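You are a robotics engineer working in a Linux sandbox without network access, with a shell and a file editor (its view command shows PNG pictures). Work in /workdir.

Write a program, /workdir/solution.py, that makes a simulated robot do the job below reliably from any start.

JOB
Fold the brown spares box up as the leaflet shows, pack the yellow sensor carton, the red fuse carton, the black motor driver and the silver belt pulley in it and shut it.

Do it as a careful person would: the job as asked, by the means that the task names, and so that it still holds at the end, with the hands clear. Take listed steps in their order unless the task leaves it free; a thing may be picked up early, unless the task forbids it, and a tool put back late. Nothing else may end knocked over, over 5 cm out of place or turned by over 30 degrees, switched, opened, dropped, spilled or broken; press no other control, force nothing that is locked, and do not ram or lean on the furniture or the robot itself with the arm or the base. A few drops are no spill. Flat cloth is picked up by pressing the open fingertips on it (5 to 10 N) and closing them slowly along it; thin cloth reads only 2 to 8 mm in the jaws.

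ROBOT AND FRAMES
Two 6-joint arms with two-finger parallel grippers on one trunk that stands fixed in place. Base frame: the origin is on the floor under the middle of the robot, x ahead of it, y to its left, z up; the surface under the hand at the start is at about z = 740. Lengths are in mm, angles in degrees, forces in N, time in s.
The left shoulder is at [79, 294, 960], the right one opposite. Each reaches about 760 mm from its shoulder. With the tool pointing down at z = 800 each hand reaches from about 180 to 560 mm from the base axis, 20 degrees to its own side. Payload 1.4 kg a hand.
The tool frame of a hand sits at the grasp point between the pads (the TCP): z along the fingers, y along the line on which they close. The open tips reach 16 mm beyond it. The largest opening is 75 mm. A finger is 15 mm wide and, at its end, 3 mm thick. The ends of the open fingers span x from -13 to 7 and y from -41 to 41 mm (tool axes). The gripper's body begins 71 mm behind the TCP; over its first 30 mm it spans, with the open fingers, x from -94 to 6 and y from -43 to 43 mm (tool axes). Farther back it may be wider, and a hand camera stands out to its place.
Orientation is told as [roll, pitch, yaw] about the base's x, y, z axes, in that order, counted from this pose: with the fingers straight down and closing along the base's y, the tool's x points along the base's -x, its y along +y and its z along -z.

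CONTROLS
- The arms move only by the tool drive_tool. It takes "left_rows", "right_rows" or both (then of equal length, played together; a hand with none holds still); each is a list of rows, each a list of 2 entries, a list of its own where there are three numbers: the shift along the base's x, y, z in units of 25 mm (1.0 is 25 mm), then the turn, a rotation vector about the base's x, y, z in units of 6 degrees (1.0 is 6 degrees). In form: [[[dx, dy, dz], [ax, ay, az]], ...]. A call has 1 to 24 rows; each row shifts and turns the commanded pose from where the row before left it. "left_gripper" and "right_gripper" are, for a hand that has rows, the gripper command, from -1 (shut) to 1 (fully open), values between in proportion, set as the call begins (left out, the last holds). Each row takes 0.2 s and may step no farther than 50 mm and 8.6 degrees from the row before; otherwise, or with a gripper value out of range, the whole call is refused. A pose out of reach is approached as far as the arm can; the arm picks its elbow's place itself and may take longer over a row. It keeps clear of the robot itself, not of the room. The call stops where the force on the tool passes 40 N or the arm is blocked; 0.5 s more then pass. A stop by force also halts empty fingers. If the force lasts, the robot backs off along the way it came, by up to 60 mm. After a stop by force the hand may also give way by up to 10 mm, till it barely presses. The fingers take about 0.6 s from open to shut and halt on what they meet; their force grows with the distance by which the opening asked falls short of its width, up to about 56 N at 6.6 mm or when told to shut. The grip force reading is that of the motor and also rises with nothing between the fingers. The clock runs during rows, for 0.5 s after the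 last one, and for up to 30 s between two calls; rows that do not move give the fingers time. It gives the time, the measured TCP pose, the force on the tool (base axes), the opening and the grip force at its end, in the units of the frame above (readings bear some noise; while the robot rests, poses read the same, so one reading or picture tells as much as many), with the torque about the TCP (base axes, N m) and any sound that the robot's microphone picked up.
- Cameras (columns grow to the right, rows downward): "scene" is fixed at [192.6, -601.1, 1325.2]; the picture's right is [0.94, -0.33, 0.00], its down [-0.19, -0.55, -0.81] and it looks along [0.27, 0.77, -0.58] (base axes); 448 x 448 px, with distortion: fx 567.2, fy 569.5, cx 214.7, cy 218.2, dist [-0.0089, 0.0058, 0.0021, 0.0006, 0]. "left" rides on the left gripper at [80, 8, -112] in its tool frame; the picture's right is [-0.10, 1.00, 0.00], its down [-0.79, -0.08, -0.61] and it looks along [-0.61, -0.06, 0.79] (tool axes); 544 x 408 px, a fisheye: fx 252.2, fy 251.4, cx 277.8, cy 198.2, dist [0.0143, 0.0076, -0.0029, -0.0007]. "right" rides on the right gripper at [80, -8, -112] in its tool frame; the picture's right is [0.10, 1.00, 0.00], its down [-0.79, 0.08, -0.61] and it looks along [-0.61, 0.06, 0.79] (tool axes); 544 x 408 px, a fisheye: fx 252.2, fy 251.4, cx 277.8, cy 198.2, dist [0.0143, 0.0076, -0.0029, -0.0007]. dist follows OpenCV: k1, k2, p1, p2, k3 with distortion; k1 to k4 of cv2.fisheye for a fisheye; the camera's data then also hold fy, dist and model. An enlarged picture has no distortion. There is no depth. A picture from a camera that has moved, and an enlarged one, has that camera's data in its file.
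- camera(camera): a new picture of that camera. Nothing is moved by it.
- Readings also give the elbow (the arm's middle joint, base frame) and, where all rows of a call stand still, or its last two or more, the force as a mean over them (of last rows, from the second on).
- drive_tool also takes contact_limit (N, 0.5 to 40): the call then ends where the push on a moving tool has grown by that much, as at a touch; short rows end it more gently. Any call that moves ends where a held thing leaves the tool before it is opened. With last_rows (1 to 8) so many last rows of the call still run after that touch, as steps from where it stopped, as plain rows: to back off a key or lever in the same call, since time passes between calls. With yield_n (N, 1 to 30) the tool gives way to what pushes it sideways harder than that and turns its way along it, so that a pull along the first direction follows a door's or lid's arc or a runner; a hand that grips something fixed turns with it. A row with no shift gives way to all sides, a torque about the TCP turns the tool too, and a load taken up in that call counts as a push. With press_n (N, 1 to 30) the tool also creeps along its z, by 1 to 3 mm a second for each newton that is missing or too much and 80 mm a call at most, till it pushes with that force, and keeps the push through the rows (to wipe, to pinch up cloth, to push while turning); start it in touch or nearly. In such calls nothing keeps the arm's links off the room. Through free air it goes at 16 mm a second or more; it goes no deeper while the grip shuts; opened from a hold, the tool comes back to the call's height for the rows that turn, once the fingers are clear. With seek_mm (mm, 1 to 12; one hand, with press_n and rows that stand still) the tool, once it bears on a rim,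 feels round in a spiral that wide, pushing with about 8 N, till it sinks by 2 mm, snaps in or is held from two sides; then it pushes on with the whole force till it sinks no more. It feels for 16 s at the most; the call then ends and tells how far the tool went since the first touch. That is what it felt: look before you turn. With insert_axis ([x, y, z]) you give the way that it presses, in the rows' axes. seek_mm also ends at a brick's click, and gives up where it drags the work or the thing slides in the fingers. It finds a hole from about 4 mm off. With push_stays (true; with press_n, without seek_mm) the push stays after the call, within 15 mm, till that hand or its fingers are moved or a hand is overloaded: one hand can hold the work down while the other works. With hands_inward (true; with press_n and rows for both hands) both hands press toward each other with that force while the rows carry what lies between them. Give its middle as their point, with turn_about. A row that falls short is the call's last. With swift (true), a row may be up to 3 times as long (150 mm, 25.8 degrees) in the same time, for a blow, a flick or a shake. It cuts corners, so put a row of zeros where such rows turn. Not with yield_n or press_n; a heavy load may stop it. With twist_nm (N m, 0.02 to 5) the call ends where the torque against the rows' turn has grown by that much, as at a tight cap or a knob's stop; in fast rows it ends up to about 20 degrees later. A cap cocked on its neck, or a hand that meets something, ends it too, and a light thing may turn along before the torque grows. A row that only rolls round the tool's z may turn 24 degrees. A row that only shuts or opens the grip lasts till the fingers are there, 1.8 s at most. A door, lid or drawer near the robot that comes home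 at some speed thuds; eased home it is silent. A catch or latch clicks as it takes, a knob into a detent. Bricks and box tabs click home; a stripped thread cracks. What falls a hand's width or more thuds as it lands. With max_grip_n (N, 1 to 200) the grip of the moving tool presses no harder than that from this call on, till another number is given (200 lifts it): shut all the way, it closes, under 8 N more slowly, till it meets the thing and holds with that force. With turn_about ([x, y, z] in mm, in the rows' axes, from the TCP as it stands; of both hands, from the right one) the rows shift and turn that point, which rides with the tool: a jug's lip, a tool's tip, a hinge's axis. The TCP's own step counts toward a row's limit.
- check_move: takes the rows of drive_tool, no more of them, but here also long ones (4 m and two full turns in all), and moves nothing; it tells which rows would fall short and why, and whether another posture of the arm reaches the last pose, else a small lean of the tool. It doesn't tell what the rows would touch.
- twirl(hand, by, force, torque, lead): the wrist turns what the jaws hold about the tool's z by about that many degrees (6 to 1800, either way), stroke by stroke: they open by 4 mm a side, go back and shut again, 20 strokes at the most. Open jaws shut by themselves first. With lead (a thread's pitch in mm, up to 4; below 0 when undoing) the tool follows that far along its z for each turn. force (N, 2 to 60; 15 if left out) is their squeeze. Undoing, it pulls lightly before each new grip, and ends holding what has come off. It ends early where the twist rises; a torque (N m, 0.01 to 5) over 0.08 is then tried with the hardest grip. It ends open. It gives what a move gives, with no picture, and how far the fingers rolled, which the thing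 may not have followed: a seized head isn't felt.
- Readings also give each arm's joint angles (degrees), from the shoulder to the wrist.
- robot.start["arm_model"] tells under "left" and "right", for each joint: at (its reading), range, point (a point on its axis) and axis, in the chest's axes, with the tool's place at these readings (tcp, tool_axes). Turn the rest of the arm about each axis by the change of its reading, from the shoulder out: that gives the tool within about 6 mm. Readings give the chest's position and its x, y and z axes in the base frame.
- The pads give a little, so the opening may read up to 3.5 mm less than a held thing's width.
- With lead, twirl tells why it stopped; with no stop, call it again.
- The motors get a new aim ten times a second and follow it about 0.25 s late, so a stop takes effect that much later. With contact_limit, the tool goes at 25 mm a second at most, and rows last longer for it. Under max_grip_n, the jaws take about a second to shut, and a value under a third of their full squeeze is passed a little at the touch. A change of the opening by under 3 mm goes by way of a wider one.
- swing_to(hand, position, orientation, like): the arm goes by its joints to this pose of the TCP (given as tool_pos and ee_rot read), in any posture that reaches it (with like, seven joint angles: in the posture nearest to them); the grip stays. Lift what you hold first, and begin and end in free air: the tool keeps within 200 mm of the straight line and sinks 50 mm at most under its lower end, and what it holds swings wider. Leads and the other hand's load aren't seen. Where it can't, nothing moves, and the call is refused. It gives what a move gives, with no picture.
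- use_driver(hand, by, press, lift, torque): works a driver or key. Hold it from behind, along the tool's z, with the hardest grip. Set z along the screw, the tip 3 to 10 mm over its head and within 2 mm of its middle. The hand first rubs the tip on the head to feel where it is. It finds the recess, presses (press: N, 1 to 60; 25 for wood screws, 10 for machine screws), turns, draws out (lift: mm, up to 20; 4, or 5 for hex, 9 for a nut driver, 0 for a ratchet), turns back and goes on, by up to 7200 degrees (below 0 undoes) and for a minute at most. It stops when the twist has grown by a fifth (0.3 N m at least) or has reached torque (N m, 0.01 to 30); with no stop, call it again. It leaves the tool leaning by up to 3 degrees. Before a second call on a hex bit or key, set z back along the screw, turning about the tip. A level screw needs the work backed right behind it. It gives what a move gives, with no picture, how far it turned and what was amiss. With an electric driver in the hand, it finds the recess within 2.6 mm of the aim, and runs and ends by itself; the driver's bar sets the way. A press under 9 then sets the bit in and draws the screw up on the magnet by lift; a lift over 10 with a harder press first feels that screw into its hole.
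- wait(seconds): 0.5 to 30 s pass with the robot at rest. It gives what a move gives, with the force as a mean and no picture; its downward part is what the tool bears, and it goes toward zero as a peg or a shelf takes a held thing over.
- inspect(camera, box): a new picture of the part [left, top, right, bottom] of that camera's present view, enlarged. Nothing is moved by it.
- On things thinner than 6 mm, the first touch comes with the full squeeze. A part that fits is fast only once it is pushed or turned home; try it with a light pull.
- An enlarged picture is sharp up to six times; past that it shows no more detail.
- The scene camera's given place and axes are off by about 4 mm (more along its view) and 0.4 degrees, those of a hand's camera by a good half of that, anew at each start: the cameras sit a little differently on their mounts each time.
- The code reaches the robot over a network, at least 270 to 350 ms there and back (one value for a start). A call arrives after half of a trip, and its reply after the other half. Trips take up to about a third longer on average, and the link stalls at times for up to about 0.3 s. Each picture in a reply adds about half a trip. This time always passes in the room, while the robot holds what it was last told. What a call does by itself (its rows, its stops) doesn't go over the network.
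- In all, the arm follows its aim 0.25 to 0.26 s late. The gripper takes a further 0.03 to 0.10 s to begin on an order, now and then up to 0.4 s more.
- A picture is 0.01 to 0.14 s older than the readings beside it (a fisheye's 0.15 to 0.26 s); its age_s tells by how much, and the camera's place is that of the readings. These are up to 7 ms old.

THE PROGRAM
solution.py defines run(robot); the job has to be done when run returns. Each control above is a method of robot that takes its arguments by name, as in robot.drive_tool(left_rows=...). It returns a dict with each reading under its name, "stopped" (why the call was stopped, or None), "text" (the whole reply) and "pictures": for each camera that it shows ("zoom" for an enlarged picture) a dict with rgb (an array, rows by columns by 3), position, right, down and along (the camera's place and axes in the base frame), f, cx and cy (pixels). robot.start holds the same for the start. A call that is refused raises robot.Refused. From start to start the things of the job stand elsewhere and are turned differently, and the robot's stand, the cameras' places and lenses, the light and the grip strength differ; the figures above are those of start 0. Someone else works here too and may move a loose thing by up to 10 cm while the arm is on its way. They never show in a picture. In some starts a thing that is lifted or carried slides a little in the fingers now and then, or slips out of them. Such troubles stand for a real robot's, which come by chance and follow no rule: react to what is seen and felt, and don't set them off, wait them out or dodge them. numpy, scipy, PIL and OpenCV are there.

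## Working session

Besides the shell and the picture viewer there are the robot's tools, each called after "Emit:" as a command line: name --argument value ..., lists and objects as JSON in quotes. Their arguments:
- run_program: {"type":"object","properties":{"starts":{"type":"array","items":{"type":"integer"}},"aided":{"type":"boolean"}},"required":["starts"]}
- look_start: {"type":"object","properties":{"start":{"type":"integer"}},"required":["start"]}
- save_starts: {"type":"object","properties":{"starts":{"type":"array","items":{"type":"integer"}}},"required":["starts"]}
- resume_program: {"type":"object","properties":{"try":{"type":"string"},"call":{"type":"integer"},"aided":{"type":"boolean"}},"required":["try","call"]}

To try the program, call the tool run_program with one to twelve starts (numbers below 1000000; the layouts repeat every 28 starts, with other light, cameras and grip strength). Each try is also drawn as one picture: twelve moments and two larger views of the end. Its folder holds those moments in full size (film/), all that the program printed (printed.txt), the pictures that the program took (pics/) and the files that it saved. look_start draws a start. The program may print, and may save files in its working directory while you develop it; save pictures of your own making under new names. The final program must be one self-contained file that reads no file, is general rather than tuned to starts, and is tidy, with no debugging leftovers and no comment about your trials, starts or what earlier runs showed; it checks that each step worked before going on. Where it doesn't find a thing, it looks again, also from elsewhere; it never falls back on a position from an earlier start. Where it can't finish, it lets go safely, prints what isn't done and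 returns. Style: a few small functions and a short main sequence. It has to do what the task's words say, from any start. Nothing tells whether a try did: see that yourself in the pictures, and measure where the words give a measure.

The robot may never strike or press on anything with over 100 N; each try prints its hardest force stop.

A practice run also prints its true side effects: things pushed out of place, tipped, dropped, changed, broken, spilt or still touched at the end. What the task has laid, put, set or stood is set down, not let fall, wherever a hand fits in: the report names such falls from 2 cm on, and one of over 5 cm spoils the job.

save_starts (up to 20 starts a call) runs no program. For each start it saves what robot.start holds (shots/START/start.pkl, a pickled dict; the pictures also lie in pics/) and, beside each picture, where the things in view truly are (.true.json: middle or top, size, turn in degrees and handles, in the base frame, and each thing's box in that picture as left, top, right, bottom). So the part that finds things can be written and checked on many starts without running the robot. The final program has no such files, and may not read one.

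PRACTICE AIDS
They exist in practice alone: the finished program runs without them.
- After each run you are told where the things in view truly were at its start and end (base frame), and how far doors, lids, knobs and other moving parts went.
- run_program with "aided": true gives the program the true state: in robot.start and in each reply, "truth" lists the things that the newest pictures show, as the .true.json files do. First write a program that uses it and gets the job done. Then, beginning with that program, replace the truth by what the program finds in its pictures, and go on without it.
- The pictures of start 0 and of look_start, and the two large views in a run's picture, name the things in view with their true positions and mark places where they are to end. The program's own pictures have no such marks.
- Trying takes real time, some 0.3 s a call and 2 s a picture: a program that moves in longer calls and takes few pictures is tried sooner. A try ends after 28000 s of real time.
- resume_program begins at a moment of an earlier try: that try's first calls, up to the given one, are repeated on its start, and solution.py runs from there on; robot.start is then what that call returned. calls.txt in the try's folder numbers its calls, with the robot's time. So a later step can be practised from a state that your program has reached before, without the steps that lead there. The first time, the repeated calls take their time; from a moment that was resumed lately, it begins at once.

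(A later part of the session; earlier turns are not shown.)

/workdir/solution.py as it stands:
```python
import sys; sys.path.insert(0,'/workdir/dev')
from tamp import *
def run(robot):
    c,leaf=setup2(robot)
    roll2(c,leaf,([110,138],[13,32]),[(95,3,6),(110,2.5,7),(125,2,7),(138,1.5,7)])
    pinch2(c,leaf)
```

Emit:
resume_program --try "117_start26" --call 382 --aided true

```text
start 26: the program crashed; ended at 602 s after 35 calls; force stops 1, the hardest at 40 N; side effects: spares box inner is still touched; picture: runs/126_start26/film.png
truly, at the start (base frame, mm): brown spares box middle [337.0, 22.0, 741.0], turned 163.0 degrees; yellow sensor carton middle [505.0, 258.0, 750.0], turned -53.0 degrees; brown spares box inside top [337.0, 20.0, 743.0], turned 163.0 degrees; red fuse carton middle [547.0, 163.0, 750.0], turned -76.0 degrees; black motor driver middle [511.0, -3.0, 749.0], turned -82.0 degrees; silver belt pulley middle [545.0, -115.0, 750.0], turned 52.0 degrees; brown spares box back wall middle [307.0, -76.0, 741.0], turned to -0.0 degrees (shut 90.0, open 0.0); brown spares box right back ear middle [202.0, -43.0, 741.0], turned to 0.0 degrees (shut 90.0, open 0.0); brown spares box lid middle [278.0, -168.0, 741.0], turned to 0.0 degrees (shut 90.0, open 0.0); brown spares box right lid wing middle [182.0, -142.0, 741.0], turned to 0.0 degrees (shut 90.0, open 0.0); brown spares box right front ear middle [263.0, 152.0, 741.0], turned to -0.0 degrees (shut 90.0, open 0.0); brown spares box right side middle [232.0, 54.0, 741.0], turned to -0.0 degrees (shut 90.0, open 0.0); brown spares box left back ear middle [411.0, -108.0, 741.0], turned to 0.0 degrees (shut 90.0, open 0.0); brown spares box left lid wing middle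 [371.0, -201.0, 741.0], turned to 0.0 degrees (shut 90.0, open 0.0); brown spares box wall top middle [376.0, 147.0, 741.0], turned to -0.0 degrees (shut 90.0, open 0.0); brown spares box inner wall middle [385.0, 174.0, 741.0], turned to -0.0 degrees (shut 90.0, open 0.0)
truly, at the end (base frame, mm): brown spares box middle [404.0, 50.0, 741.0], turned 179.0 degrees; yellow sensor carton middle [505.0, 258.0, 750.0], turned -53.0 degrees; brown spares box inside top [404.0, 48.0, 743.0], turned 179.0 degrees; red fuse carton middle [585.0, 293.0, 750.0], turned -3.0 degrees; black motor driver middle [311.0, 368.0, 749.0], turned 2.0 degrees; silver belt pulley middle [596.0, -191.0, 750.0], turned 51.0 degrees; brown spares box wall top middle [406.0, 127.0, 792.0], turned to 95.4 degrees (shut 90.0, open 0.0); brown spares box inner wall middle [405.0, 99.0, 790.0], turned to 5.2 degrees (shut 90.0, open 0.0); brown spares box front wall middle [406.0, 128.0, 767.0], turned to 85.4 degrees (shut 90.0, open 0.0); brown spares box left front ear middle [460.0, 122.0, 767.0], turned to 89.3 degrees (shut 90.0, open 0.0); brown spares box right front ear middle [351.0, 124.0, 767.0], turned to 89.3 degrees (shut 90.0, open 0.0); brown spares box left side middle [488.0, 48.0, 767.0], turned to 89.9 degrees (shut 90.0, open 0.0); brown spares box right side middle [320.0, 51.0, 767.0], turned to 89.9 degrees (shut 90.0, open 0.0); brown spares box lid middle [400.0, -149.0, 741.0], turned to 0.0 degrees (shut 90.0, open 0.0); brown spares box back wall middle [402.0, -52.0, 741.0], turned to -0.0 degrees (shut 90.0, open 0.0); brown spares box right back ear middle [347.0, -17.0, 767.0], turned to 101.5 degrees (shut 90.0, open 0.0)
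truly, parts that move: brown spares box back wall turns from 90 (shut) to 0 (open) degrees: -0 at the start, -0 to 0.1 on the way, -0 at the end; brown spares box right back ear turns from 90 (shut) to 0 (open) degrees: 0 at the start, 0 to 101.9 on the way, 101.5 at the end; brown spares box lid turns from 90 (shut) to 0 (open) degrees: 0 at the start, -0.2 to 0 on the way, 0 at the end; brown spares box right lid wing turns from 90 (shut) to 0 (open) degrees: 0 at the start, 0 to 0 on the way, 0 at the end; brown spares box right front ear turns from 90 (shut) to 0 (open) degrees: -0 at the start, -0 to 102.5 on the way, 89.3 at the end; brown spares box right side turns from 90 (shut) to 0 (open) degrees: -0 at the start, -0 to 91.6 on the way, 89.9 at the end; brown spares box left back ear turns from 90 (shut) to 0 (open) degrees: 0 at the start, 0 to 93.2 on the way, 93.2 at the end; brown spares box left lid wing turns from 90 (shut) to 0 (open) degrees: 0 at the start, 0 to 0 on the way, 0 at the end
Traceback (most recent call last):
  File "solution.py", line 6, in run
    pinch2(c,leaf)
    ~~~~~~^^^^^^^^
  File "/workdir/dev/tamp.py", line 138, in pinch2
    cell.move({hand: [astride(75, 12, 8, 12), astride(78, 7, 18, 17)]}, hold=3)
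    ~~~~~~~~~^^^^^^^^^^^^^^^^^^^^^^^^^^^^^^^^^^^^^^^^^^^^^^^^^^^^^^^^^^^^^^^^^^
  File "/workdir/dev/dbg.py", line 32, in move
    try: Cell.move(s,ways,gaps,hold,frame,**kw)
         ~~~~~~~~~^^^^^^^^^^^^^^^^^^^^^^^^^^^^^
  File "/workdir/dev/core.py", line 556, in move
    paths, hold = self.drive(paths, gaps, hold, options), 0
                  ~~~~~~~~~~^^^^^^^^^^^^^^^^^^^^^^^^^^^^
  File "/workdir/dev/dbg.py", line 41, in drive
    try: r=Cell.drive(s,paths,*a)
           ~~~~~~~~~~^^^^^^^^^^^^
  File "/workdir/dev/core.py", line 577, in drive
    return self.after_stop(rest, at_end=row >= last - hold)
           ~~~~~~~~~~~~~~~^^^^^^^^^^^^^^^^^^^^^^^^^^^^^^^^^
  File "/workdir/dev/core.py", line 596, in after_stop
    raise Trouble(stopped)
core.Trouble: stopped in row 6 (left hand): the force on the tool passed its limit at 40 N (the readings are from after the stop); the commanded pose is now the measured one
```

```bash
cd /workdir; cut -c1-160 runs/126_start26/log.txt
```

```text
  snap (395,52,741,-1,0) NS=84 WT=28 FS=82 FW=34 red(585,293,750,-3,0) bla(311,368,749,2,0) sil(596,-191,750,51,0)
  snap 
 L1 l 236 (393,44,-2) FW=31 WT=37 NBE=102
t572 l(0,165,43)e(-5,7,-9) g50 
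t576 l(0,69,71)e(-4,0,-6) g50 b0.7 WT=30 FW=90 NFE=91 FFE=92
t578 l(0,64,68)e(-5,-3,-7) g50 b0.5 WT=50 FW=91 IW=4 FFE=98 NFE=100
t579 l(0,60,64)e(-5,0,-4) g50 b0.7 WT=54 IW=6 NFE=102
t580 l(0,59,61)e(-5,0,-1) g50 b0.9 
t582 l(0,59,57)e(-4,-1,4) g50 b1.0 IW=10 FFE=100
t583 l(0,58,56)e(-4,0,2) g35 b1.0 WT=64 FS=84
t584 l(0,58,52)e(-4,-1,6) g35 b1.1 
t586 l(0,50,42)e(-5,7,15) g35 b1.7 WT=67 IW=12
t588 l(0,47,30)e(-5,10,26) g35 b2.5 WT=70
t589 l(0,66,21)e(-5,5,32) g25 b5.2 WT=86 IW=9 NS=90 FS=89
t593 r(0,-155,115)e(-9,-6,-11) WT=91
t596 l(0,67,12)e(-2,3,38) g29 (397,49,741,-1,0) WT=93 NS=92 FS=91
t598 l(0,75,16)e(5,-11,33) (403,50,741,-1,0) WT=97 IW=2 NFE=95 FFE=98
t600 l(0,73,16)e(5,-10,36) b5.7 
SHORT call 359 ['stopped in row 6 (left hand): the force on the tool passed its limit at 40 N (the readings are from after the stop); the commanded pose is now 
    left q0 (27,32,104,30,97,25) q (34,39,92,44,112,28) pos (408,118,810) F (1,-2,6)
    right q0 (31,27,96,52,78,-54) q (31,27,96,52,78,-54) pos (382,-109,865) F (0,1,-1)
   rows left (398,131,772)(27,35,107,26,97,25) (387,133,753)(29,40,105,29,102,27) (380,133,742)(31,43,103,31,104,29) (379,128,734)(32,46,100,34,107,30) (379,122
TROUBLE stopped in row 6 (left hand): the force on the tool passed its limit at 40 N (the readings are from after the stop); the commanded pose is now the measu
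```

```bash
cd /workdir && cp solution.py dev/last_test_solution.py && cp bak/solution_117.py solution.py && cmp solution.py dev/core.py && wc -l solution.py && ls runs | tail -20 && cat dev/tamp.py
```

```text
1844 solution.py
115_start75
116_start22
116_start23
116_start24
116_start25
117_start104
117_start131
117_start161
117_start205
117_start26
117_start27
118_start26
119_start26
120_start26
121_start26
122_start26
123_start26
124_start26
125_start26
126_start26
from dbg import *
def setup(robot):
    c=cell_for(robot,'118/k3')
    c.forget(POSE,[400,40,-1],[5,5,2])
    for n,a in {**rolled(90,65,115),'far front ear':90,'near front ear':90,'far side':89,'near side':89}.items(): c.expect(n,a,2)
    for h in HANDS: c.resume(h)
    a=c.arms['left']; leaf=Leaf("front wall","left",None,105.3,2.3,7.3,15)
    def astride(v,height,lean,down=0): return Way((0,v,height),leaf.axes(lean),CORNER,-down*UP,3)
    a.command=a.commands([astride(75,12,8,12),astride(78,7,18,17)],*box_frame(c.state),c.state[FAULTS['left']])[-1]
    c.move({'left':[astride(73,10,4)]},hold=0)
    return c,astride
def test(robot,vs,grip=12,force=20):
    c,astride=setup(robot)
    c.move({'left':[astride(73,16,0,3)]},{'left':0},hold=2,max_grip_n=grip)
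    for v in vs:
        h=Holder('right',-58,v,holding('right',38),force,WALL+2)
        c.move(h.hover(),{'right':0})
        c.look('right',leeway=10)
        c.move({'right':h.ways[1:3]})
        c.move({'right':h.ways[3:4]})
        c.move({'right':h.ways[4:]},hold=2); c.snap('left')
        c.move({'right':h.ways[2::-1]})
        if c.clicks>=2: break
    c.move({'right':[waiting('right',155)]})
def test(robot,vs,grip=12,force=24):
    c,astride=setup(robot)
    hold=Way((38,73,24),stance(180),CORNER,pace=6)
    c.move({'left':[hold.shifted(-6*V)]},{'left':26},hold=2,max_grip_n=200)
    c.move({'left':[hold]},{'left':0},hold=3)
    c.move({'left':[hold.but(force=-3*UP)]},{'left':0},hold=2,max_grip_n=grip)
    axes=stance(-75,12,21); along=axes[:,2]
    for v in vs:
        touch=Way(np.array([-60,v,WALL]),axes,CORNER,pace=5)
        c.move({'right':[touch.shifted(-70*along-40*V,pace=30),touch.shifted(-20*along,pace=15)]},{'right':0},hold=2)
        c.look('right',leeway=10)
        c.move({'right':[touch.shifted(-15*along),touch]})
        c.move({'right':[touch.but(force=force/2*along)]})
        c.move({'right':[touch.but(force=force*along)]},hold=2); c.snap('left')
        c.move({'right':[touch,touch.shifted(-20*along)]})
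        if c.clicks>=2: break
    c.move({'right':[touch.shifted(-70*along-40*V,pace=30),waiting('right',155)]})
def test(robot,variants):
    c,astride=setup(robot); hand='left'
    holder=Holder("right",0,-32,abreast("right",36),18)
    for z,squeeze in variants:
        log('VARIANT',z,squeeze)
        c.move({hand:[astride(67,12,6,3)],**holder.hover()},{hand:30},hold=2,max_grip_n=200)
        c.move(holder.press())
        c.move({hand:[astride(69,z,0)]},{hand:22},hold=2)
        c.move({hand:[astride(73,z,0)]},{hand:0},hold=3,max_grip_n=squeeze)
        c.move({hand:[astride(73,z,0,3)],**holder.release()}); c.snap('left')
        for lean,down in (8,10),(16,14),(24,17):
            c.move({hand:[astride(73,z-2,lean,down)]},hold=2)
        c.snap('left')
        c.move({hand:[astride(73,z-4,4)]},hold=0)
        if c.clicks>=2: break
def test2(robot,vs,grip=8,force=26):
    c,astride=setup(robot); hand='left'
    holder=Holder("right",0,-32,abreast("right",36),18)
    hold=Way((38,73,22),stance(180),CORNER,pace=6)
    c.move({hand:[astride(67,12,6,3)],**holder.hover()},{hand:30},hold=2,max_grip_n=200)
    c.move(holder.press())
    c.move({'left':[hold.shifted(-6*V)]})
    c.move({'left':[hold]},{'left':0},hold=3)
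    c.move({'left':[hold.but(force=-3*UP)]},{'left':0},hold=2,max_grip_n=grip)
    c.move(holder.release())
    axes=stance(-75,12,21); along=axes[:,2]
    for v in vs:
        touch=Way(np.array([-60,v,WALL]),axes,CORNER,pace=5)
        c.move({'right':[touch.shifted(-70*along-40*V,pace=30),touch.shifted(-20*along,pace=15)]},{'right':0},hold=2)
        c.look('right',leeway=10)
        c.move({'right':[touch.shifted(-15*along),touch]})
        c.move({'right':[touch.but(force=force/2*along)]})
        c.move({'right':[touch.but(force=force*along)]},hold=5); c.snap('left')
        c.move({'right':[touch,touch.shifted(-20*along)]})
        if c.clicks>=2: break
    c.move({'right':[touch.shifted(-70*along-40*V,pace=30),waiting('right',155)]})
def test3(robot,variants):
    c,astride=setup(robot); hand='left'
    holder=Holder("right",0,-32,abreast("right",36),18)
    for z,first in variants:
        log('VARIANT',z,first)
        c.move({hand:[astride(67,12,6,3)],**holder.hover()},{hand:30},hold=2,max_grip_n=200)
        c.move(holder.press())
        c.move({hand:[astride(69,z,first)]},{hand:22},hold=2)
        c.move({hand:[astride(71,z,first)]},{hand:0},hold=3)
        c.move({hand:[astride(71,z,first,3)],**holder.release()}); c.snap('left')
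        for lean,down in (10,6),(20,8),(30,10),(40,12):
            c.move({hand:[astride(73+lean/2,z,first+lean,down)]},hold=2)
        c.pause(3); c.snap('left')
        c.move({hand:[astride(73,z-4,4)]},hold=0)
        if c.clicks>=2: break
        c.move({hand: [astride(67, 12, 6, 3), astride(67, 12, 6)]}, {hand: 30}, hold=2, max_grip_n=200)
        c.move({hand: [astride(75, 16, 4)]}, {hand: 0}, hold=3)
        c.move({hand: [astride(73, 16, 0, 3)]}, {hand: 0}, hold=2, max_grip_n=13)
        c.move({hand: [astride(75, 12, 8, 12), astride(78, 7, 18, 17)]}, hold=3)
        c.move({hand: [astride(73, 10, 4)]}, hold=0)
        if c.clicks>=2: break
def setup2(robot):
    c=cell_for(robot,'118/k3')
    for h in HANDS: c.resume(h)
    holder=Holder("right",0,-32,abreast("right",36),18); leaf=Leaf("front wall","left",holder,105.3,2.3,7.3,15)
    c.snap('right'); c.snap('left')
    for n in 'far side','near side','far front ear','near front ear': c.expect(n,c.angle(n),5)
    c.expect('wall top',22,12); c.look('left',['front wall'],leeway=10)
    a=c.arms['right']; a.command=a.commands(holder.ways[2:],*box_frame(c.state),c.state[FAULTS['right']])[-1]
    return c,leaf
def roll2(cell, leaf, d, stage2):
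    first, bent = cell.angle("front wall"), cell.angle("wall top") + cell.angle("inner wall")
    def rolling(span, wall, over, inward, down):
        over = max(over, bent - 10)
        reach=np.interp(over, *d); k=(np.interp(over, [90, 135], [27, 32])+7)/(reach+7)
        spot = 0, 134.3 + reach, 0
        point = on_panel(cell, "inner wall", spot, rolled(wall, over * 0.6, over * 0.4))[0]
        axes = leaf.axes(np.interp(over, [80, 135], [-26, -10]))
        return Way(point, axes, CORNER - (span / 2 + 1.5) * leaf.outer, k*(-inward * V - down * UP), 9)
    span, stages = 50, [(first, 0, 0.5, -0.5), (70, 0, 1, -0.3), (88, 3, 1.2, 0), (91, 25, 2.4, 1.1),
                            (91, 48, 3.1, 2.8), (91, 66, 2.5, 4.2), (90, 80, 1.5, 5), (89, 95, 1.5, 6)]
    ways = [rolling(span, *stage) for stage in stages]
    outside = ways[0].shifted(32 * V, force=NO_FORCE, pace=30)
    cell.move({leaf.hand: [outside.shifted(25 * UP), outside]}, {leaf.hand: span})
    cell.move({leaf.hand: ways[:4]}, hold=0)
    cell.trace=1
    cell.move({leaf.hand: ways[4:]}, hold=0)
    ways = [rolling(35, 90, *stage) for stage in stage2]
    cell.move({leaf.hand: ways}, {leaf.hand: 35}, hold=0)
    cell.trace=0
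def pinch2(cell, leaf, n=1):
    hand, clicks = leaf.hand, cell.clicks
    def astride(v, height, lean, down=0):
        return Way((0, v, height), leaf.axes(lean), CORNER, -down * UP, 3)
    cell.move({hand: [astride(66, 21, 0, 3).but(pace=5)]}, {hand: 25})
    cell.move(leaf.holder.release())
    for squeeze in (11, 16, 8, 13)[:n]:
        cell.move({hand: [astride(67, 12, 6, 3), astride(67, 12, 6)]}, {hand: 30}, hold=2, max_grip_n=200)
        cell.move({hand: [astride(75, 16, 4)]}, {hand: 0}, hold=3)
        cell.move({hand: [astride(73, 16, 0, 3)]}, {hand: 0}, hold=2, max_grip_n=squeeze)
        cell.move({hand: [astride(75, 12, 8, 12), astride(78, 7, 18, 17)]}, hold=3)
        if cell.clicks >= clicks + 2: break
```

```bash
cd /workdir && cat src/e_fold.py
```

```text
# ---------------------------------------------------------------------------- folding

CORNER = np.array([6.6, 0, 15.5])   # of the fingertips, on the camera's side
HOLD = 19
SETTING_TIME = 4                    # for which a crease is held bent, so that it springs back less


def abreast(hand, pitch, lean=0.0):
    """Jaws along u and the camera on the hand's own side, leaning to that side by pitch and toward u by lean."""
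    return stance(90 * OWN_SIDE[hand], pitch, lean * OWN_SIDE[hand])


def waiting(hand, distance=100):
    """Where a hand has a good view of the box."""
    return Way((0, distance * OWN_SIDE[hand], 115), abreast(hand, 10))


def stand_by(cell):
    """Takes the open hands to either side of the box, as near as is handy for them however it lies."""
    middle = np.clip(box_frame(cell.state)[0], (360, 0, TABLE), (410, 130, TABLE))
    cell.move({hand: [waiting(hand, 155)] for hand in HANDS}, both(75), frame=(middle, np.eye(3)))


def press_ways(spot, axes, force):
    """Ways that bring shut fingers down on a spot of the card and press it with a force."""
    touch = Way(spot, axes, CORNER)
    return [touch.shifted(max(75 - spot[2], 35) * UP), touch.shifted(13 * UP), touch.but(pace=5),
            touch.but(force=-force * UP / 2), touch.but(force=-force * UP)]


def holding(hand, lean, pitch=0):
    """Jaws along v and the camera toward the robot, leaning to the hand's own side."""
    return stance(180 + 20 * OWN_SIDE[hand], pitch, lean * OWN_SIDE[hand])


class Holder:
    """A hand that pins the card to the mat at a spot."""

    def __init__(self, hand, u, v, axes, force, height=CARD):
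        self.hand, self.spot = hand, np.array([u, v, height])
        self.ways = press_ways(self.spot, axes, force)

    def hover(self):
        return {self.hand: self.ways[:1]}

    def press(self):
        return {self.hand: self.ways[1:]}

    def brace(self, force):
        return {self.hand: [self.ways[-1].but(force=self.ways[-1].force + force)]}

    def release(self):
        _, above, touch, *_ = self.ways
        return {self.hand: [touch, above, above.shifted(-70 * above.axes[:, 2]), waiting(self.hand, 155)]}


class Leaf:
    """A panel whose parent lies flat, and the hands that fold it up; lift is the force this takes at its rim,
    push the one that makes the rim cling to a fingertip, and lean how far that finger leans meanwhile."""

    SPAN = 40

    def __init__(self, name, hand, holder, length, lift=4.0, push=7.6, pitch=33, lean=6):
        self.name, self.hand, self.holder, self.length = name, hand, holder, length
        self.lift, self.push, self.pitch, self.lean = lift, push, pitch, lean
        self.outward, self.deepest = PANELS[name].outward, max(0.3 * length, 15)
        self.crease = np.cross(self.outward, UP)
        self.outer = V * np.sign(self.axes(0)[:, 1] @ self.outward)
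        self.nail, self.pad = CORNER - 2.3 * self.outer, CORNER + self.SPAN / 2 * self.outer

    def axes(self, lean):
        """Jaws across the crease, leaning toward it."""
        if self.outward[0]:
            return abreast(self.hand, self.pitch, -self.outward[0] * lean)
        return stance(180, self.pitch, -self.outward[1] * lean)

    def rim(self, along, angle):
        """The lower edge of the rim at a crease angle, and the panel's direction and normal."""
        radial, normal = turn(self.crease * angle) @ self.outward, turn(self.crease * angle) @ UP
        hinge = self.outward * PANELS[self.name].hinge + np.abs(self.crease) * along + UP * CARD / 2
        return hinge + radial * self.length - normal * CARD / 2, radial, normal

    def beside(self, along, height, lean=5, tip=CORNER, force=NO_FORCE, pace=30):
        return Way(self.rim(along, 0)[0] + 17 * self.outward + height * UP, self.axes(lean), tip, force, pace)

    def landing(self, along, lean, tip):
        """Ways that set a fingertip on the mat beside the flat panel."""
        return [*[self.beside(along, 32, lean, tip)] * 2, self.beside(along, 14, lean, tip, pace=10),
                self.beside(along, 0, lean, tip, pace=4), *[self.beside(along, 0, lean, tip, -4 * UP)] * 2]

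    def land(self, cell, along, lean, tip):
        """Feels for the mat, and returns how much higher than known it lies."""
        ways = self.landing(along, lean, tip)
        cell.move({self.hand: ways}, hold=0)
        return -cell.miss(self.hand, ways[-1])[2] * UP

    def land_close(self, cell, along):
        """Sets the shut fingers on the mat close by the flat rim, and returns how much higher than known it lies."""
        raised = self.land(cell, along, self.lean, self.nail)
        for gap in 6, 12:
            spot = Way(self.rim(along, 0)[0] + raised + gap * self.outward, self.axes(self.lean), self.nail, pace=5)
            above = [self.beside(along, 12, self.lean, self.nail)] + [spot.shifted(9 * UP)] * 2
            cell.move({self.hand: [*above, spot.shifted(-UP, pace=4), spot.but(force=-4 * UP)]})
            if cell.miss(self.hand, spot)[2] > -CARD * 0.6:
                break
        return raised

    def pry(self, cell, along, push):
        """Pushes the flat rim toward the other hand with shut fingers, and carries it up by friction."""
        raised, rim = self.land_close(cell, along), self.rim(along, 0)[0]
        line = (self.holder.spot - rim) * [1, 1, 0]
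        inward = line / -(line @ self.outward)
        ways = [Way(rim + raised - UP, self.axes(self.lean), self.nail, push * inward - down * UP, 10)
                for down in (3, 3, 3, 2)]
        cell.move({self.hand: ways, **self.holder.brace(-0.8 * push * inward)})
        if cell.miss(self.hand, ways[0]) @ self.outward < 10:
            ways = []
            for angle in range(0, 43, 4):
                rim, _, normal = self.rim(along, angle)
                force = turn(self.crease * angle) @ inward * push + self.lift * min(angle / 13, 1) * normal
                ways.append(Way(rim + raised, self.axes(self.lean + np.clip(angle - 20, 0, 10)), self.nail, force))
            cell.move({self.hand: ways})
        cell.move({self.hand: [self.beside(along, 40), self.beside(along, 75)], **self.holder.brace(0)})

    def sweep(self, along, first, last, undercut):
        """Ways on which the outer finger, leaning outward, leads the raised panel round its crease."""
        flush, ways = 90 - undercut, []
        depth = np.clip(self.rim(along, first)[0][2] - 2, 4, self.deepest)
        for angle in np.linspace(first + 4, last, int(last - first) // 8 + 1):
            rim, radial, normal = self.rim(along, angle)
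            reach = np.interp(angle, [flush - self.length / 3, flush + 20], [depth, self.deepest])
            force = np.interp(angle - first, [0, 35], [0.75 if first < 45 else 0.3, 1]) * normal
            force -= np.interp(angle, [25, 70], [1.25, 0]) * radial
            point = rim - reach * self.rim(along, max(angle, flush))[1]
            ways.append(Way(point, self.axes(-undercut), self.pad, force * self.lift))
        return ways

    def felt_angle(self, cell):
        """The crease's angle by the place of the outer fingertip; 0 if that cannot be on the panel."""
        tip = cell.tip(self.hand, self.pad)
        out, up = tip @ self.outward - PANELS[self.name].hinge, tip[2] - CARD / 2
        return np.arctan2(max(up, 0), out) / RAD if 14 < np.hypot(out, up) < self.length + 1 else 0

    def flatten(self, cell, along, way):
        """Pushes the upright panel on, step by step as it gives; returns whether it got pressed on its parent."""
        force, aim = np.linalg.norm(way.force), 98
        way = way.but(axes=self.axes(-5) if self.outward[0] < 0 else way.axes, pace=8)
        for _ in range(14):
            angle = self.felt_angle(cell)
            stiffness = np.interp(angle, [90, 170], [0.07, 0.2])
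            force = max(force + (aim - angle) * stiffness, 1.5)
            if angle < 55 or force > (18 if angle < 155 else 13):
                break
            aim = angle + min(18 if angle < 150 else 25, (20 - force) / stiffness)
            rim, radial, _ = self.rim(along, aim)
            steeper = np.interp(angle, [70, 100, 135, 155], [80, 115, 158, 172])
            way = way.but(point=rim - self.deepest * radial, force=force * self.rim(along, steeper)[2])
            cell.move({self.hand: [way], **self.holder.brace(3 * self.outward * np.sin(aim * RAD))}, hold=0)
        if angle > 145:
            cell.pause(SETTING_TIME)
        rim, radial, _ = self.rim(along, 120)
        back = rim - self.deepest * radial if angle > 55 else rim + 20 * UP
        cell.move({self.hand: [way.but(force=NO_FORCE, pace=30), Way(back, way.axes, way.tip)]}, hold=0)
        return angle > 145

    def lead(self, cell, along, flat):
        """Leads the raised panel upright, or on till flat, and lets it spring back; returns whether it got there."""
        first, last = min(cell.angle(self.name), 80), 98 if flat else 92
        choices = {undercut: self.landing(along, -undercut, self.pad) + self.sweep(along, first, last, undercut)
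                   for undercut in (15, 10, 5, 0)}
        undercut = cell.feasible(self.hand, choices)
        ways, start = self.sweep(along, first, last, undercut), self.rim(along, first)[0]
        if start[2] > self.deepest + 12:
            outside, height = start + 17 * self.outward, start[2] - self.deepest - 4
            entry = [Way(outside + 20 * UP, ways[0].axes, self.pad)] * 2
        else:
            outside, entry = self.rim(along, 0)[0] + 17 * self.outward, []
            height = self.land(cell, along, -undercut, self.pad)[2] + np.clip(start[2] - 6, 1, 4)
        entry += [Way(np.r_[outside[:2], height], ways[0].axes, self.pad, pace=12)] * 2
        entry += [entry[-1].but(point=np.r_[start[:2], height] - 5 * self.outward, pace=5)]
        wedging = np.interp(first, [25, 60], [1, 0]) * (-1.25 * self.lift * self.outward - UP)
        entry += [entry[-1].but(force=wedging)] * 2
        cell.move({self.hand: entry + ways, **self.holder.brace(3 * self.outward)})
        done = not flat or self.flatten(cell, along, ways[-1])
        away = ways[-1].shifted(35 * self.outward + 25 * UP, force=NO_FORCE)
        cell.move({self.hand: [away, self.beside(along, 75)], **self.holder.brace(0)})
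        return done

    def fold_up(self, cell, pry_at, along, rest):
        """Folds the panel, again and again until it stays up at about its angle of rest."""
        hand, holder, flat = self.hand, self.holder, rest > 90
        cell.move({hand: [self.beside(pry_at, 75)], **holder.hover()}, both(0))
        cell.look(holder.hand, leeway=3)
        cell.move(holder.press())
        cell.look(hand, leeway=5)
        leads = 0
        for push in np.array([1, 1.15, 0.88, 1.08, 0.95, 1.15]) * self.push:
            if cell.angle(self.name) < 12:
                cell.move({}, {hand: 0}, hold=2)
                self.pry(cell, pry_at, push)
                cell.expect(self.name, 10, 7)
                cell.look(hand, leeway=8)
                if self.rim(along, cell.angle(self.name))[0][2] < 3:
                    continue
            cell.move({}, {hand: self.SPAN}, hold=2)
            done, leads = self.lead(cell, along, flat), leads + 1
            for name in NAMES:
                if PANELS[name].parent == self.name:
                    cell.expect(name, -40 * done if flat else 22, 12)
            cell.look(hand, [self.name], leeway=6)
            if cell.angle(self.name) > rest - 14 and (done or leads > 1):
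                return cell.expect(self.name, rest if flat else cell.angle(self.name), 4)
        raise Trouble(f"the {self.name} does not come up")


def raise_side(cell, sign):
    hand = "left" if sign > 0 else "right"
    own, holder = OWN_SIDE[hand], OTHER[hand]
    holder = Holder(holder, -44 if sign > 0 else 33, -26 * own, holding(holder, 29), HOLD)
    side = "far" if sign > 0 else "near"
    Leaf(side + " side", hand, holder, 50.5).fold_up(cell, 0, 20 * own, 93)
    cell.move(holder.release())


def on_panel(cell, name, point, angles):
    """Box-frame place of a point of a panel, and the panel's turn, were some creases at other angles."""
    turns, shifts = folded([angles.get(crease, cell.angle(crease)) for crease in NAMES])
    k = NAMES.index(name)
    return turns[k] @ point + shifts[k], turns[k]


def ear_ways(cell, name, hand, azimuth, first, last):
    """Ways on which the jaws twist an ear in, holding its side wall upright, and ease it back to where it will rest."""
    sign, end = np.sign(PANELS[name].outline[0])
    reach = 42 if azimuth * end > 0 else 33
    ways = []
    for angle in *np.linspace(first, last, 11), 0.8 * last, 0.6 * last - 4:
        angles = {name: min(angle, 146), PANELS[name].parent: 90}
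        point = on_panel(cell, name, (sign * 110, end * (73 + reach), CARD / 2), angles)[0]
        lean = turn(U * OWN_SIDE[hand] * np.interp(angle, [10, 70], [-14, 0])) @ turn(V * -6 * sign)
        ways.append(Way(point, lean @ stance(azimuth + sign * end * angle)))
    return ways


def turn_ear_in(cell, name, hand):
    """Takes an ear loosely between the fingers and twists it in as far as the wrist goes."""
    sign, end = np.sign(PANELS[name].outline[0])
    lasts = [last for last in (154, 144, 134, 64, 52, 40, 28) if last > cell.angle(name) + 45]
    choices = {(last, ahead, azimuth): ear_ways(cell, name, hand, azimuth, cell.angle(name) + ahead, last)
               for last in lasts for ahead in (0, 12, 24) for azimuth in (90, -90)}
    ways = choices[cell.feasible(hand, choices)]
    top = on_panel(cell, name, (sign * 124, end * 110, CARD / 2), {})[0]
    start, rest = ways[0].but(point=np.r_[top[:2], ways[0].point[2]]), ways[-1]
    cell.move({hand: [start.shifted(42 * UP)] * 2 + [start.but(pace=14)]}, {hand: 46})
    cell.move({}, {hand: 7}, hold=2)
    cell.move({hand: [ways[0].but(pace=6), *ways[1:-2]]})
    cell.pause(SETTING_TIME)
    cell.move({hand: ways[-2:]}, hold=0)
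    cell.move({hand: [rest, rest, rest.shifted(40 * UP, pace=20), waiting(hand)]}, {hand: 30})


def pinch_ear(cell, name):
    """Pushes a back ear on and pinches it flat against its side wall, so that it stays clear of the back wall."""
    sign = np.sign(PANELS[name].outline[0][0])
    leaning = 45 * max(np.cos(cell.angle(PANELS[name].parent) * RAD), 0)

    def astride(u, v, height=32, pace=8):
        return Way((sign * (u + leaning), v, height), abreast("right", 26), (-6, 0, 15.5), pace=pace)

    behind = -88 - 35 * max(np.cos(cell.angle(name) * RAD), 0)
    way_in = [astride(71, behind, 80, 30)] * 2 + [astride(71, behind, pace=14), astride(71, -46)]
    way_out = [astride(71, -46, pace=4), astride(71, -85), astride(71, -85, 80, 20), waiting("right")]
    cell.move({"right": way_in}, {"right": 44})
    cell.move({"right": [astride(82, -44, pace=4)]}, {"right": 0}, hold=3)
    cell.pause(SETTING_TIME)
    cell.move({"right": way_out}, {"right": 44})


def turn_ears_in(cell, end):
    worker = "left" if end == "front" else "right"
    holder = Holder(OTHER[worker], 0, 162 if end == "back" else -170, abreast(OTHER[worker], 22), 16)
    cell.move({worker: [waiting(worker)], **holder.hover()}, {holder.hand: 0})
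    cell.move(holder.press())
    names = [f"{side} {end} ear" for side in ("far", "near")]
    cell.look(worker, names, leeway=5)
    for name in names:
        for _ in range(4):
            if cell.angle(name) > 62:
                break
            turn_ear_in(cell, name, worker)
            cell.expect(PANELS[name].parent, cell.angle(PANELS[name].parent), 5)
            cell.look(worker, [name])
        else:
            if cell.angle(name) < 50:
                raise Trouble(f"the {name} does not turn in")
        if end == "back":
            pinch_ear(cell, name)
            cell.expect(name, 102, 5)
    cell.move(holder.release())


def rolled(wall, top, inner):
    return {"front wall": wall, "wall top": top, "inner wall": inner}


def roll_over(cell, leaf):
    """Rolls the inner wall over the ears with one finger, the other backing the front wall; returns whether it went."""
    first, bent = cell.angle("front wall"), cell.angle("wall top") + cell.angle("inner wall")

    def rolling(span, wall, over, inward, down):
        over = max(over, bent - 10)
        spot = 0, 134.3 + np.interp(over, [90, 135], [27, 32]), 0
        point = on_panel(cell, "inner wall", spot, rolled(wall, over * 0.6, over * 0.4))[0]
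        axes = leaf.axes(np.interp(over, [80, 135], [-26, -10]))
        return Way(point, axes, CORNER - (span / 2 + 1.5) * leaf.outer, -inward * V - down * UP, 9)

    def backing(span, wall, push):
        point, axes = on_panel(cell, "front wall", (0, 116, 0), {"front wall": wall})
        return Way(point, leaf.axes(-26), CORNER + span / 2 * leaf.outer, push * axes[:, 2], 9)

    if bent < 75:
        span, stages = 50, [(first, 0, 0.5, -0.5), (70, 0, 1, -0.3), (88, 3, 1.2, 0), (91, 25, 2.4, 1.1),
                            (91, 48, 3.1, 2.8), (91, 66, 2.5, 4.2), (90, 80, 1.5, 5), (89, 95, 1.5, 6)]
        ways = [rolling(span, *stage) for stage in stages]
    else:
        span, stages = 66, zip(np.linspace(first, 90, 6), np.linspace(0.5, 5.5, 6))
        ways = [backing(span, *stage) for stage in stages]
    outside = ways[0].shifted(32 * V, force=NO_FORCE, pace=30)
    cell.move({leaf.hand: [outside.shifted(25 * UP), outside]}, {leaf.hand: span})
    cell.move({leaf.hand: ways}, hold=0)
    ways = [rolling(35, 90, *stage) for stage in [(95, 3, 6), (110, 2.5, 7), (125, 2, 7), (138, 1.5, 7)]]
    cell.move({leaf.hand: ways}, {leaf.hand: 35}, hold=0)
    return np.abs(cell.miss(leaf.hand, ways[-1])[1:]).max() < 16


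def pinch_roll(cell, leaf):
    """Squeezes the roll shut, then rubs the inner wall down with a light grip until its tabs click into their slots."""
    hand, clicks = leaf.hand, cell.clicks

    def astride(v, height, lean, down=0):
        return Way((0, v, height), leaf.axes(lean), CORNER, -down * UP, 3)

    cell.move({hand: [astride(66, 21, 0, 3).but(pace=5)]}, {hand: 25})
    cell.move(leaf.holder.release())
    for squeeze in (11, 16, 8, 13):
        cell.move({hand: [astride(67, 12, 6, 3), astride(67, 12, 6)]}, {hand: 30}, hold=2, max_grip_n=200)
        cell.move({hand: [astride(75, 16, 4)]}, {hand: 0}, hold=3)
        cell.move({hand: [astride(73, 16, 0, 3)]}, {hand: 0}, hold=2, max_grip_n=squeeze)
        cell.move({hand: [astride(75, 12, 8, 12), astride(78, 7, 18, 17)]}, hold=3)
        cell.move({hand: [astride(73, 10, 4)]}, hold=0)
        if cell.clicks >= clicks + 2:
            break


def press_roll(cell, hand):
    """Presses on the rolled wall's top, which seats the tabs."""
    ways = press_ways(np.array([0, 77, WALL]), abreast(hand, 0), 22)
    cell.move({hand: ways[:1]}, {hand: 6})
    cell.move({hand: ways[1:]}, hold=3)
    cell.move({hand: [*ways[2::-1], waiting(hand)]})


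def front_stands(cell, clicked=False):
    """Looks down on the front wall: does it stand rolled over, or how far has it sprung back?"""
    sprung = [rolled(wall, top, inner) for wall in range(0, 66, 5) for top in (3, 25, 50) for inner in (0, 22, 45, 68)]
    cell.move({"left": [Way((-20, 50, 110), stance(180, 10))], "right": [waiting("right", 155)]}, {"left": 75}, hold=2)
    cell.look("left", leeway=8, shapes=[rolled(90, 85, 95)] + ([] if clicked else sprung))
    return clicked or cell.angle("front wall") > 78


def roll_front(cell):
    holder = Holder("right", 0, -32, abreast("right", 36), 18)
    leaf = Leaf("front wall", "left", holder, 105.3, 2.3, 7.3, 15)
    if cell.angle("front wall") < 22:
        cell.expect("front wall", cell.angle("front wall") + cell.angle("wall top") / 2)
        cell.expect("wall top", 0, 3)
        leaf.fold_up(cell, 0, 0, 36)
    else:
        cell.move({"left": [waiting("left", 155)], **holder.hover()}, {"right": 0})
        cell.move(holder.press())
        cell.look("left", leeway=3)
    if roll_over(cell, leaf):
        pinch_roll(cell, leaf)
    else:
        cell.move({"left": [Way((0, 80, 85), leaf.axes(-10), CORNER, pace=15)]})
        cell.move(holder.release())
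    free = Way((0, 75, cell.tip("left", CORNER)[2]), leaf.axes(2), CORNER)
    cell.move({"left": [free] * 3 + [free.but(point=(0, 75, 90))]}, {"left": 75}, hold=0, max_grip_n=200)


def raise_front(cell):
    clicks = cell.clicks
    if cell.angle("front wall") < 5 or not front_stands(cell):
        roll_front(cell)
        if not front_stands(cell, cell.clicks >= clicks + 2):
            raise Trouble("the front wall's tabs do not hold")
    for name in "far side", "near side", "far front ear", "near front ear", "front wall":
        cell.expect(name, 90, 1)
    if cell.clicks < clicks + 2:
        press_roll(cell, "left")


def raise_wing(cell, sign):
    if sign > 0:
        name, pitch, lean, holder = "far wing", 35, 6, Holder("left", -40, -182, holding("left", 29), HOLD)
    else:
        name, pitch, lean, holder = "near wing", 18, 14, Holder("left", 40, -170, holding("left", 29, -10), HOLD)
    Leaf(name, "right", holder, 42.8, push=7, pitch=pitch, lean=lean).fold_up(cell, -205, -225, 102)
    cell.move(holder.release())


def raise_flap(cell):
    holder = Holder("left", -10, -175, holding("left", 25), HOLD)
    Leaf("flap", "right", holder, 41.2, 4.6, 9.4, 15).fold_up(cell, 0, 0, 102)
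    cell.move(holder.release())
```

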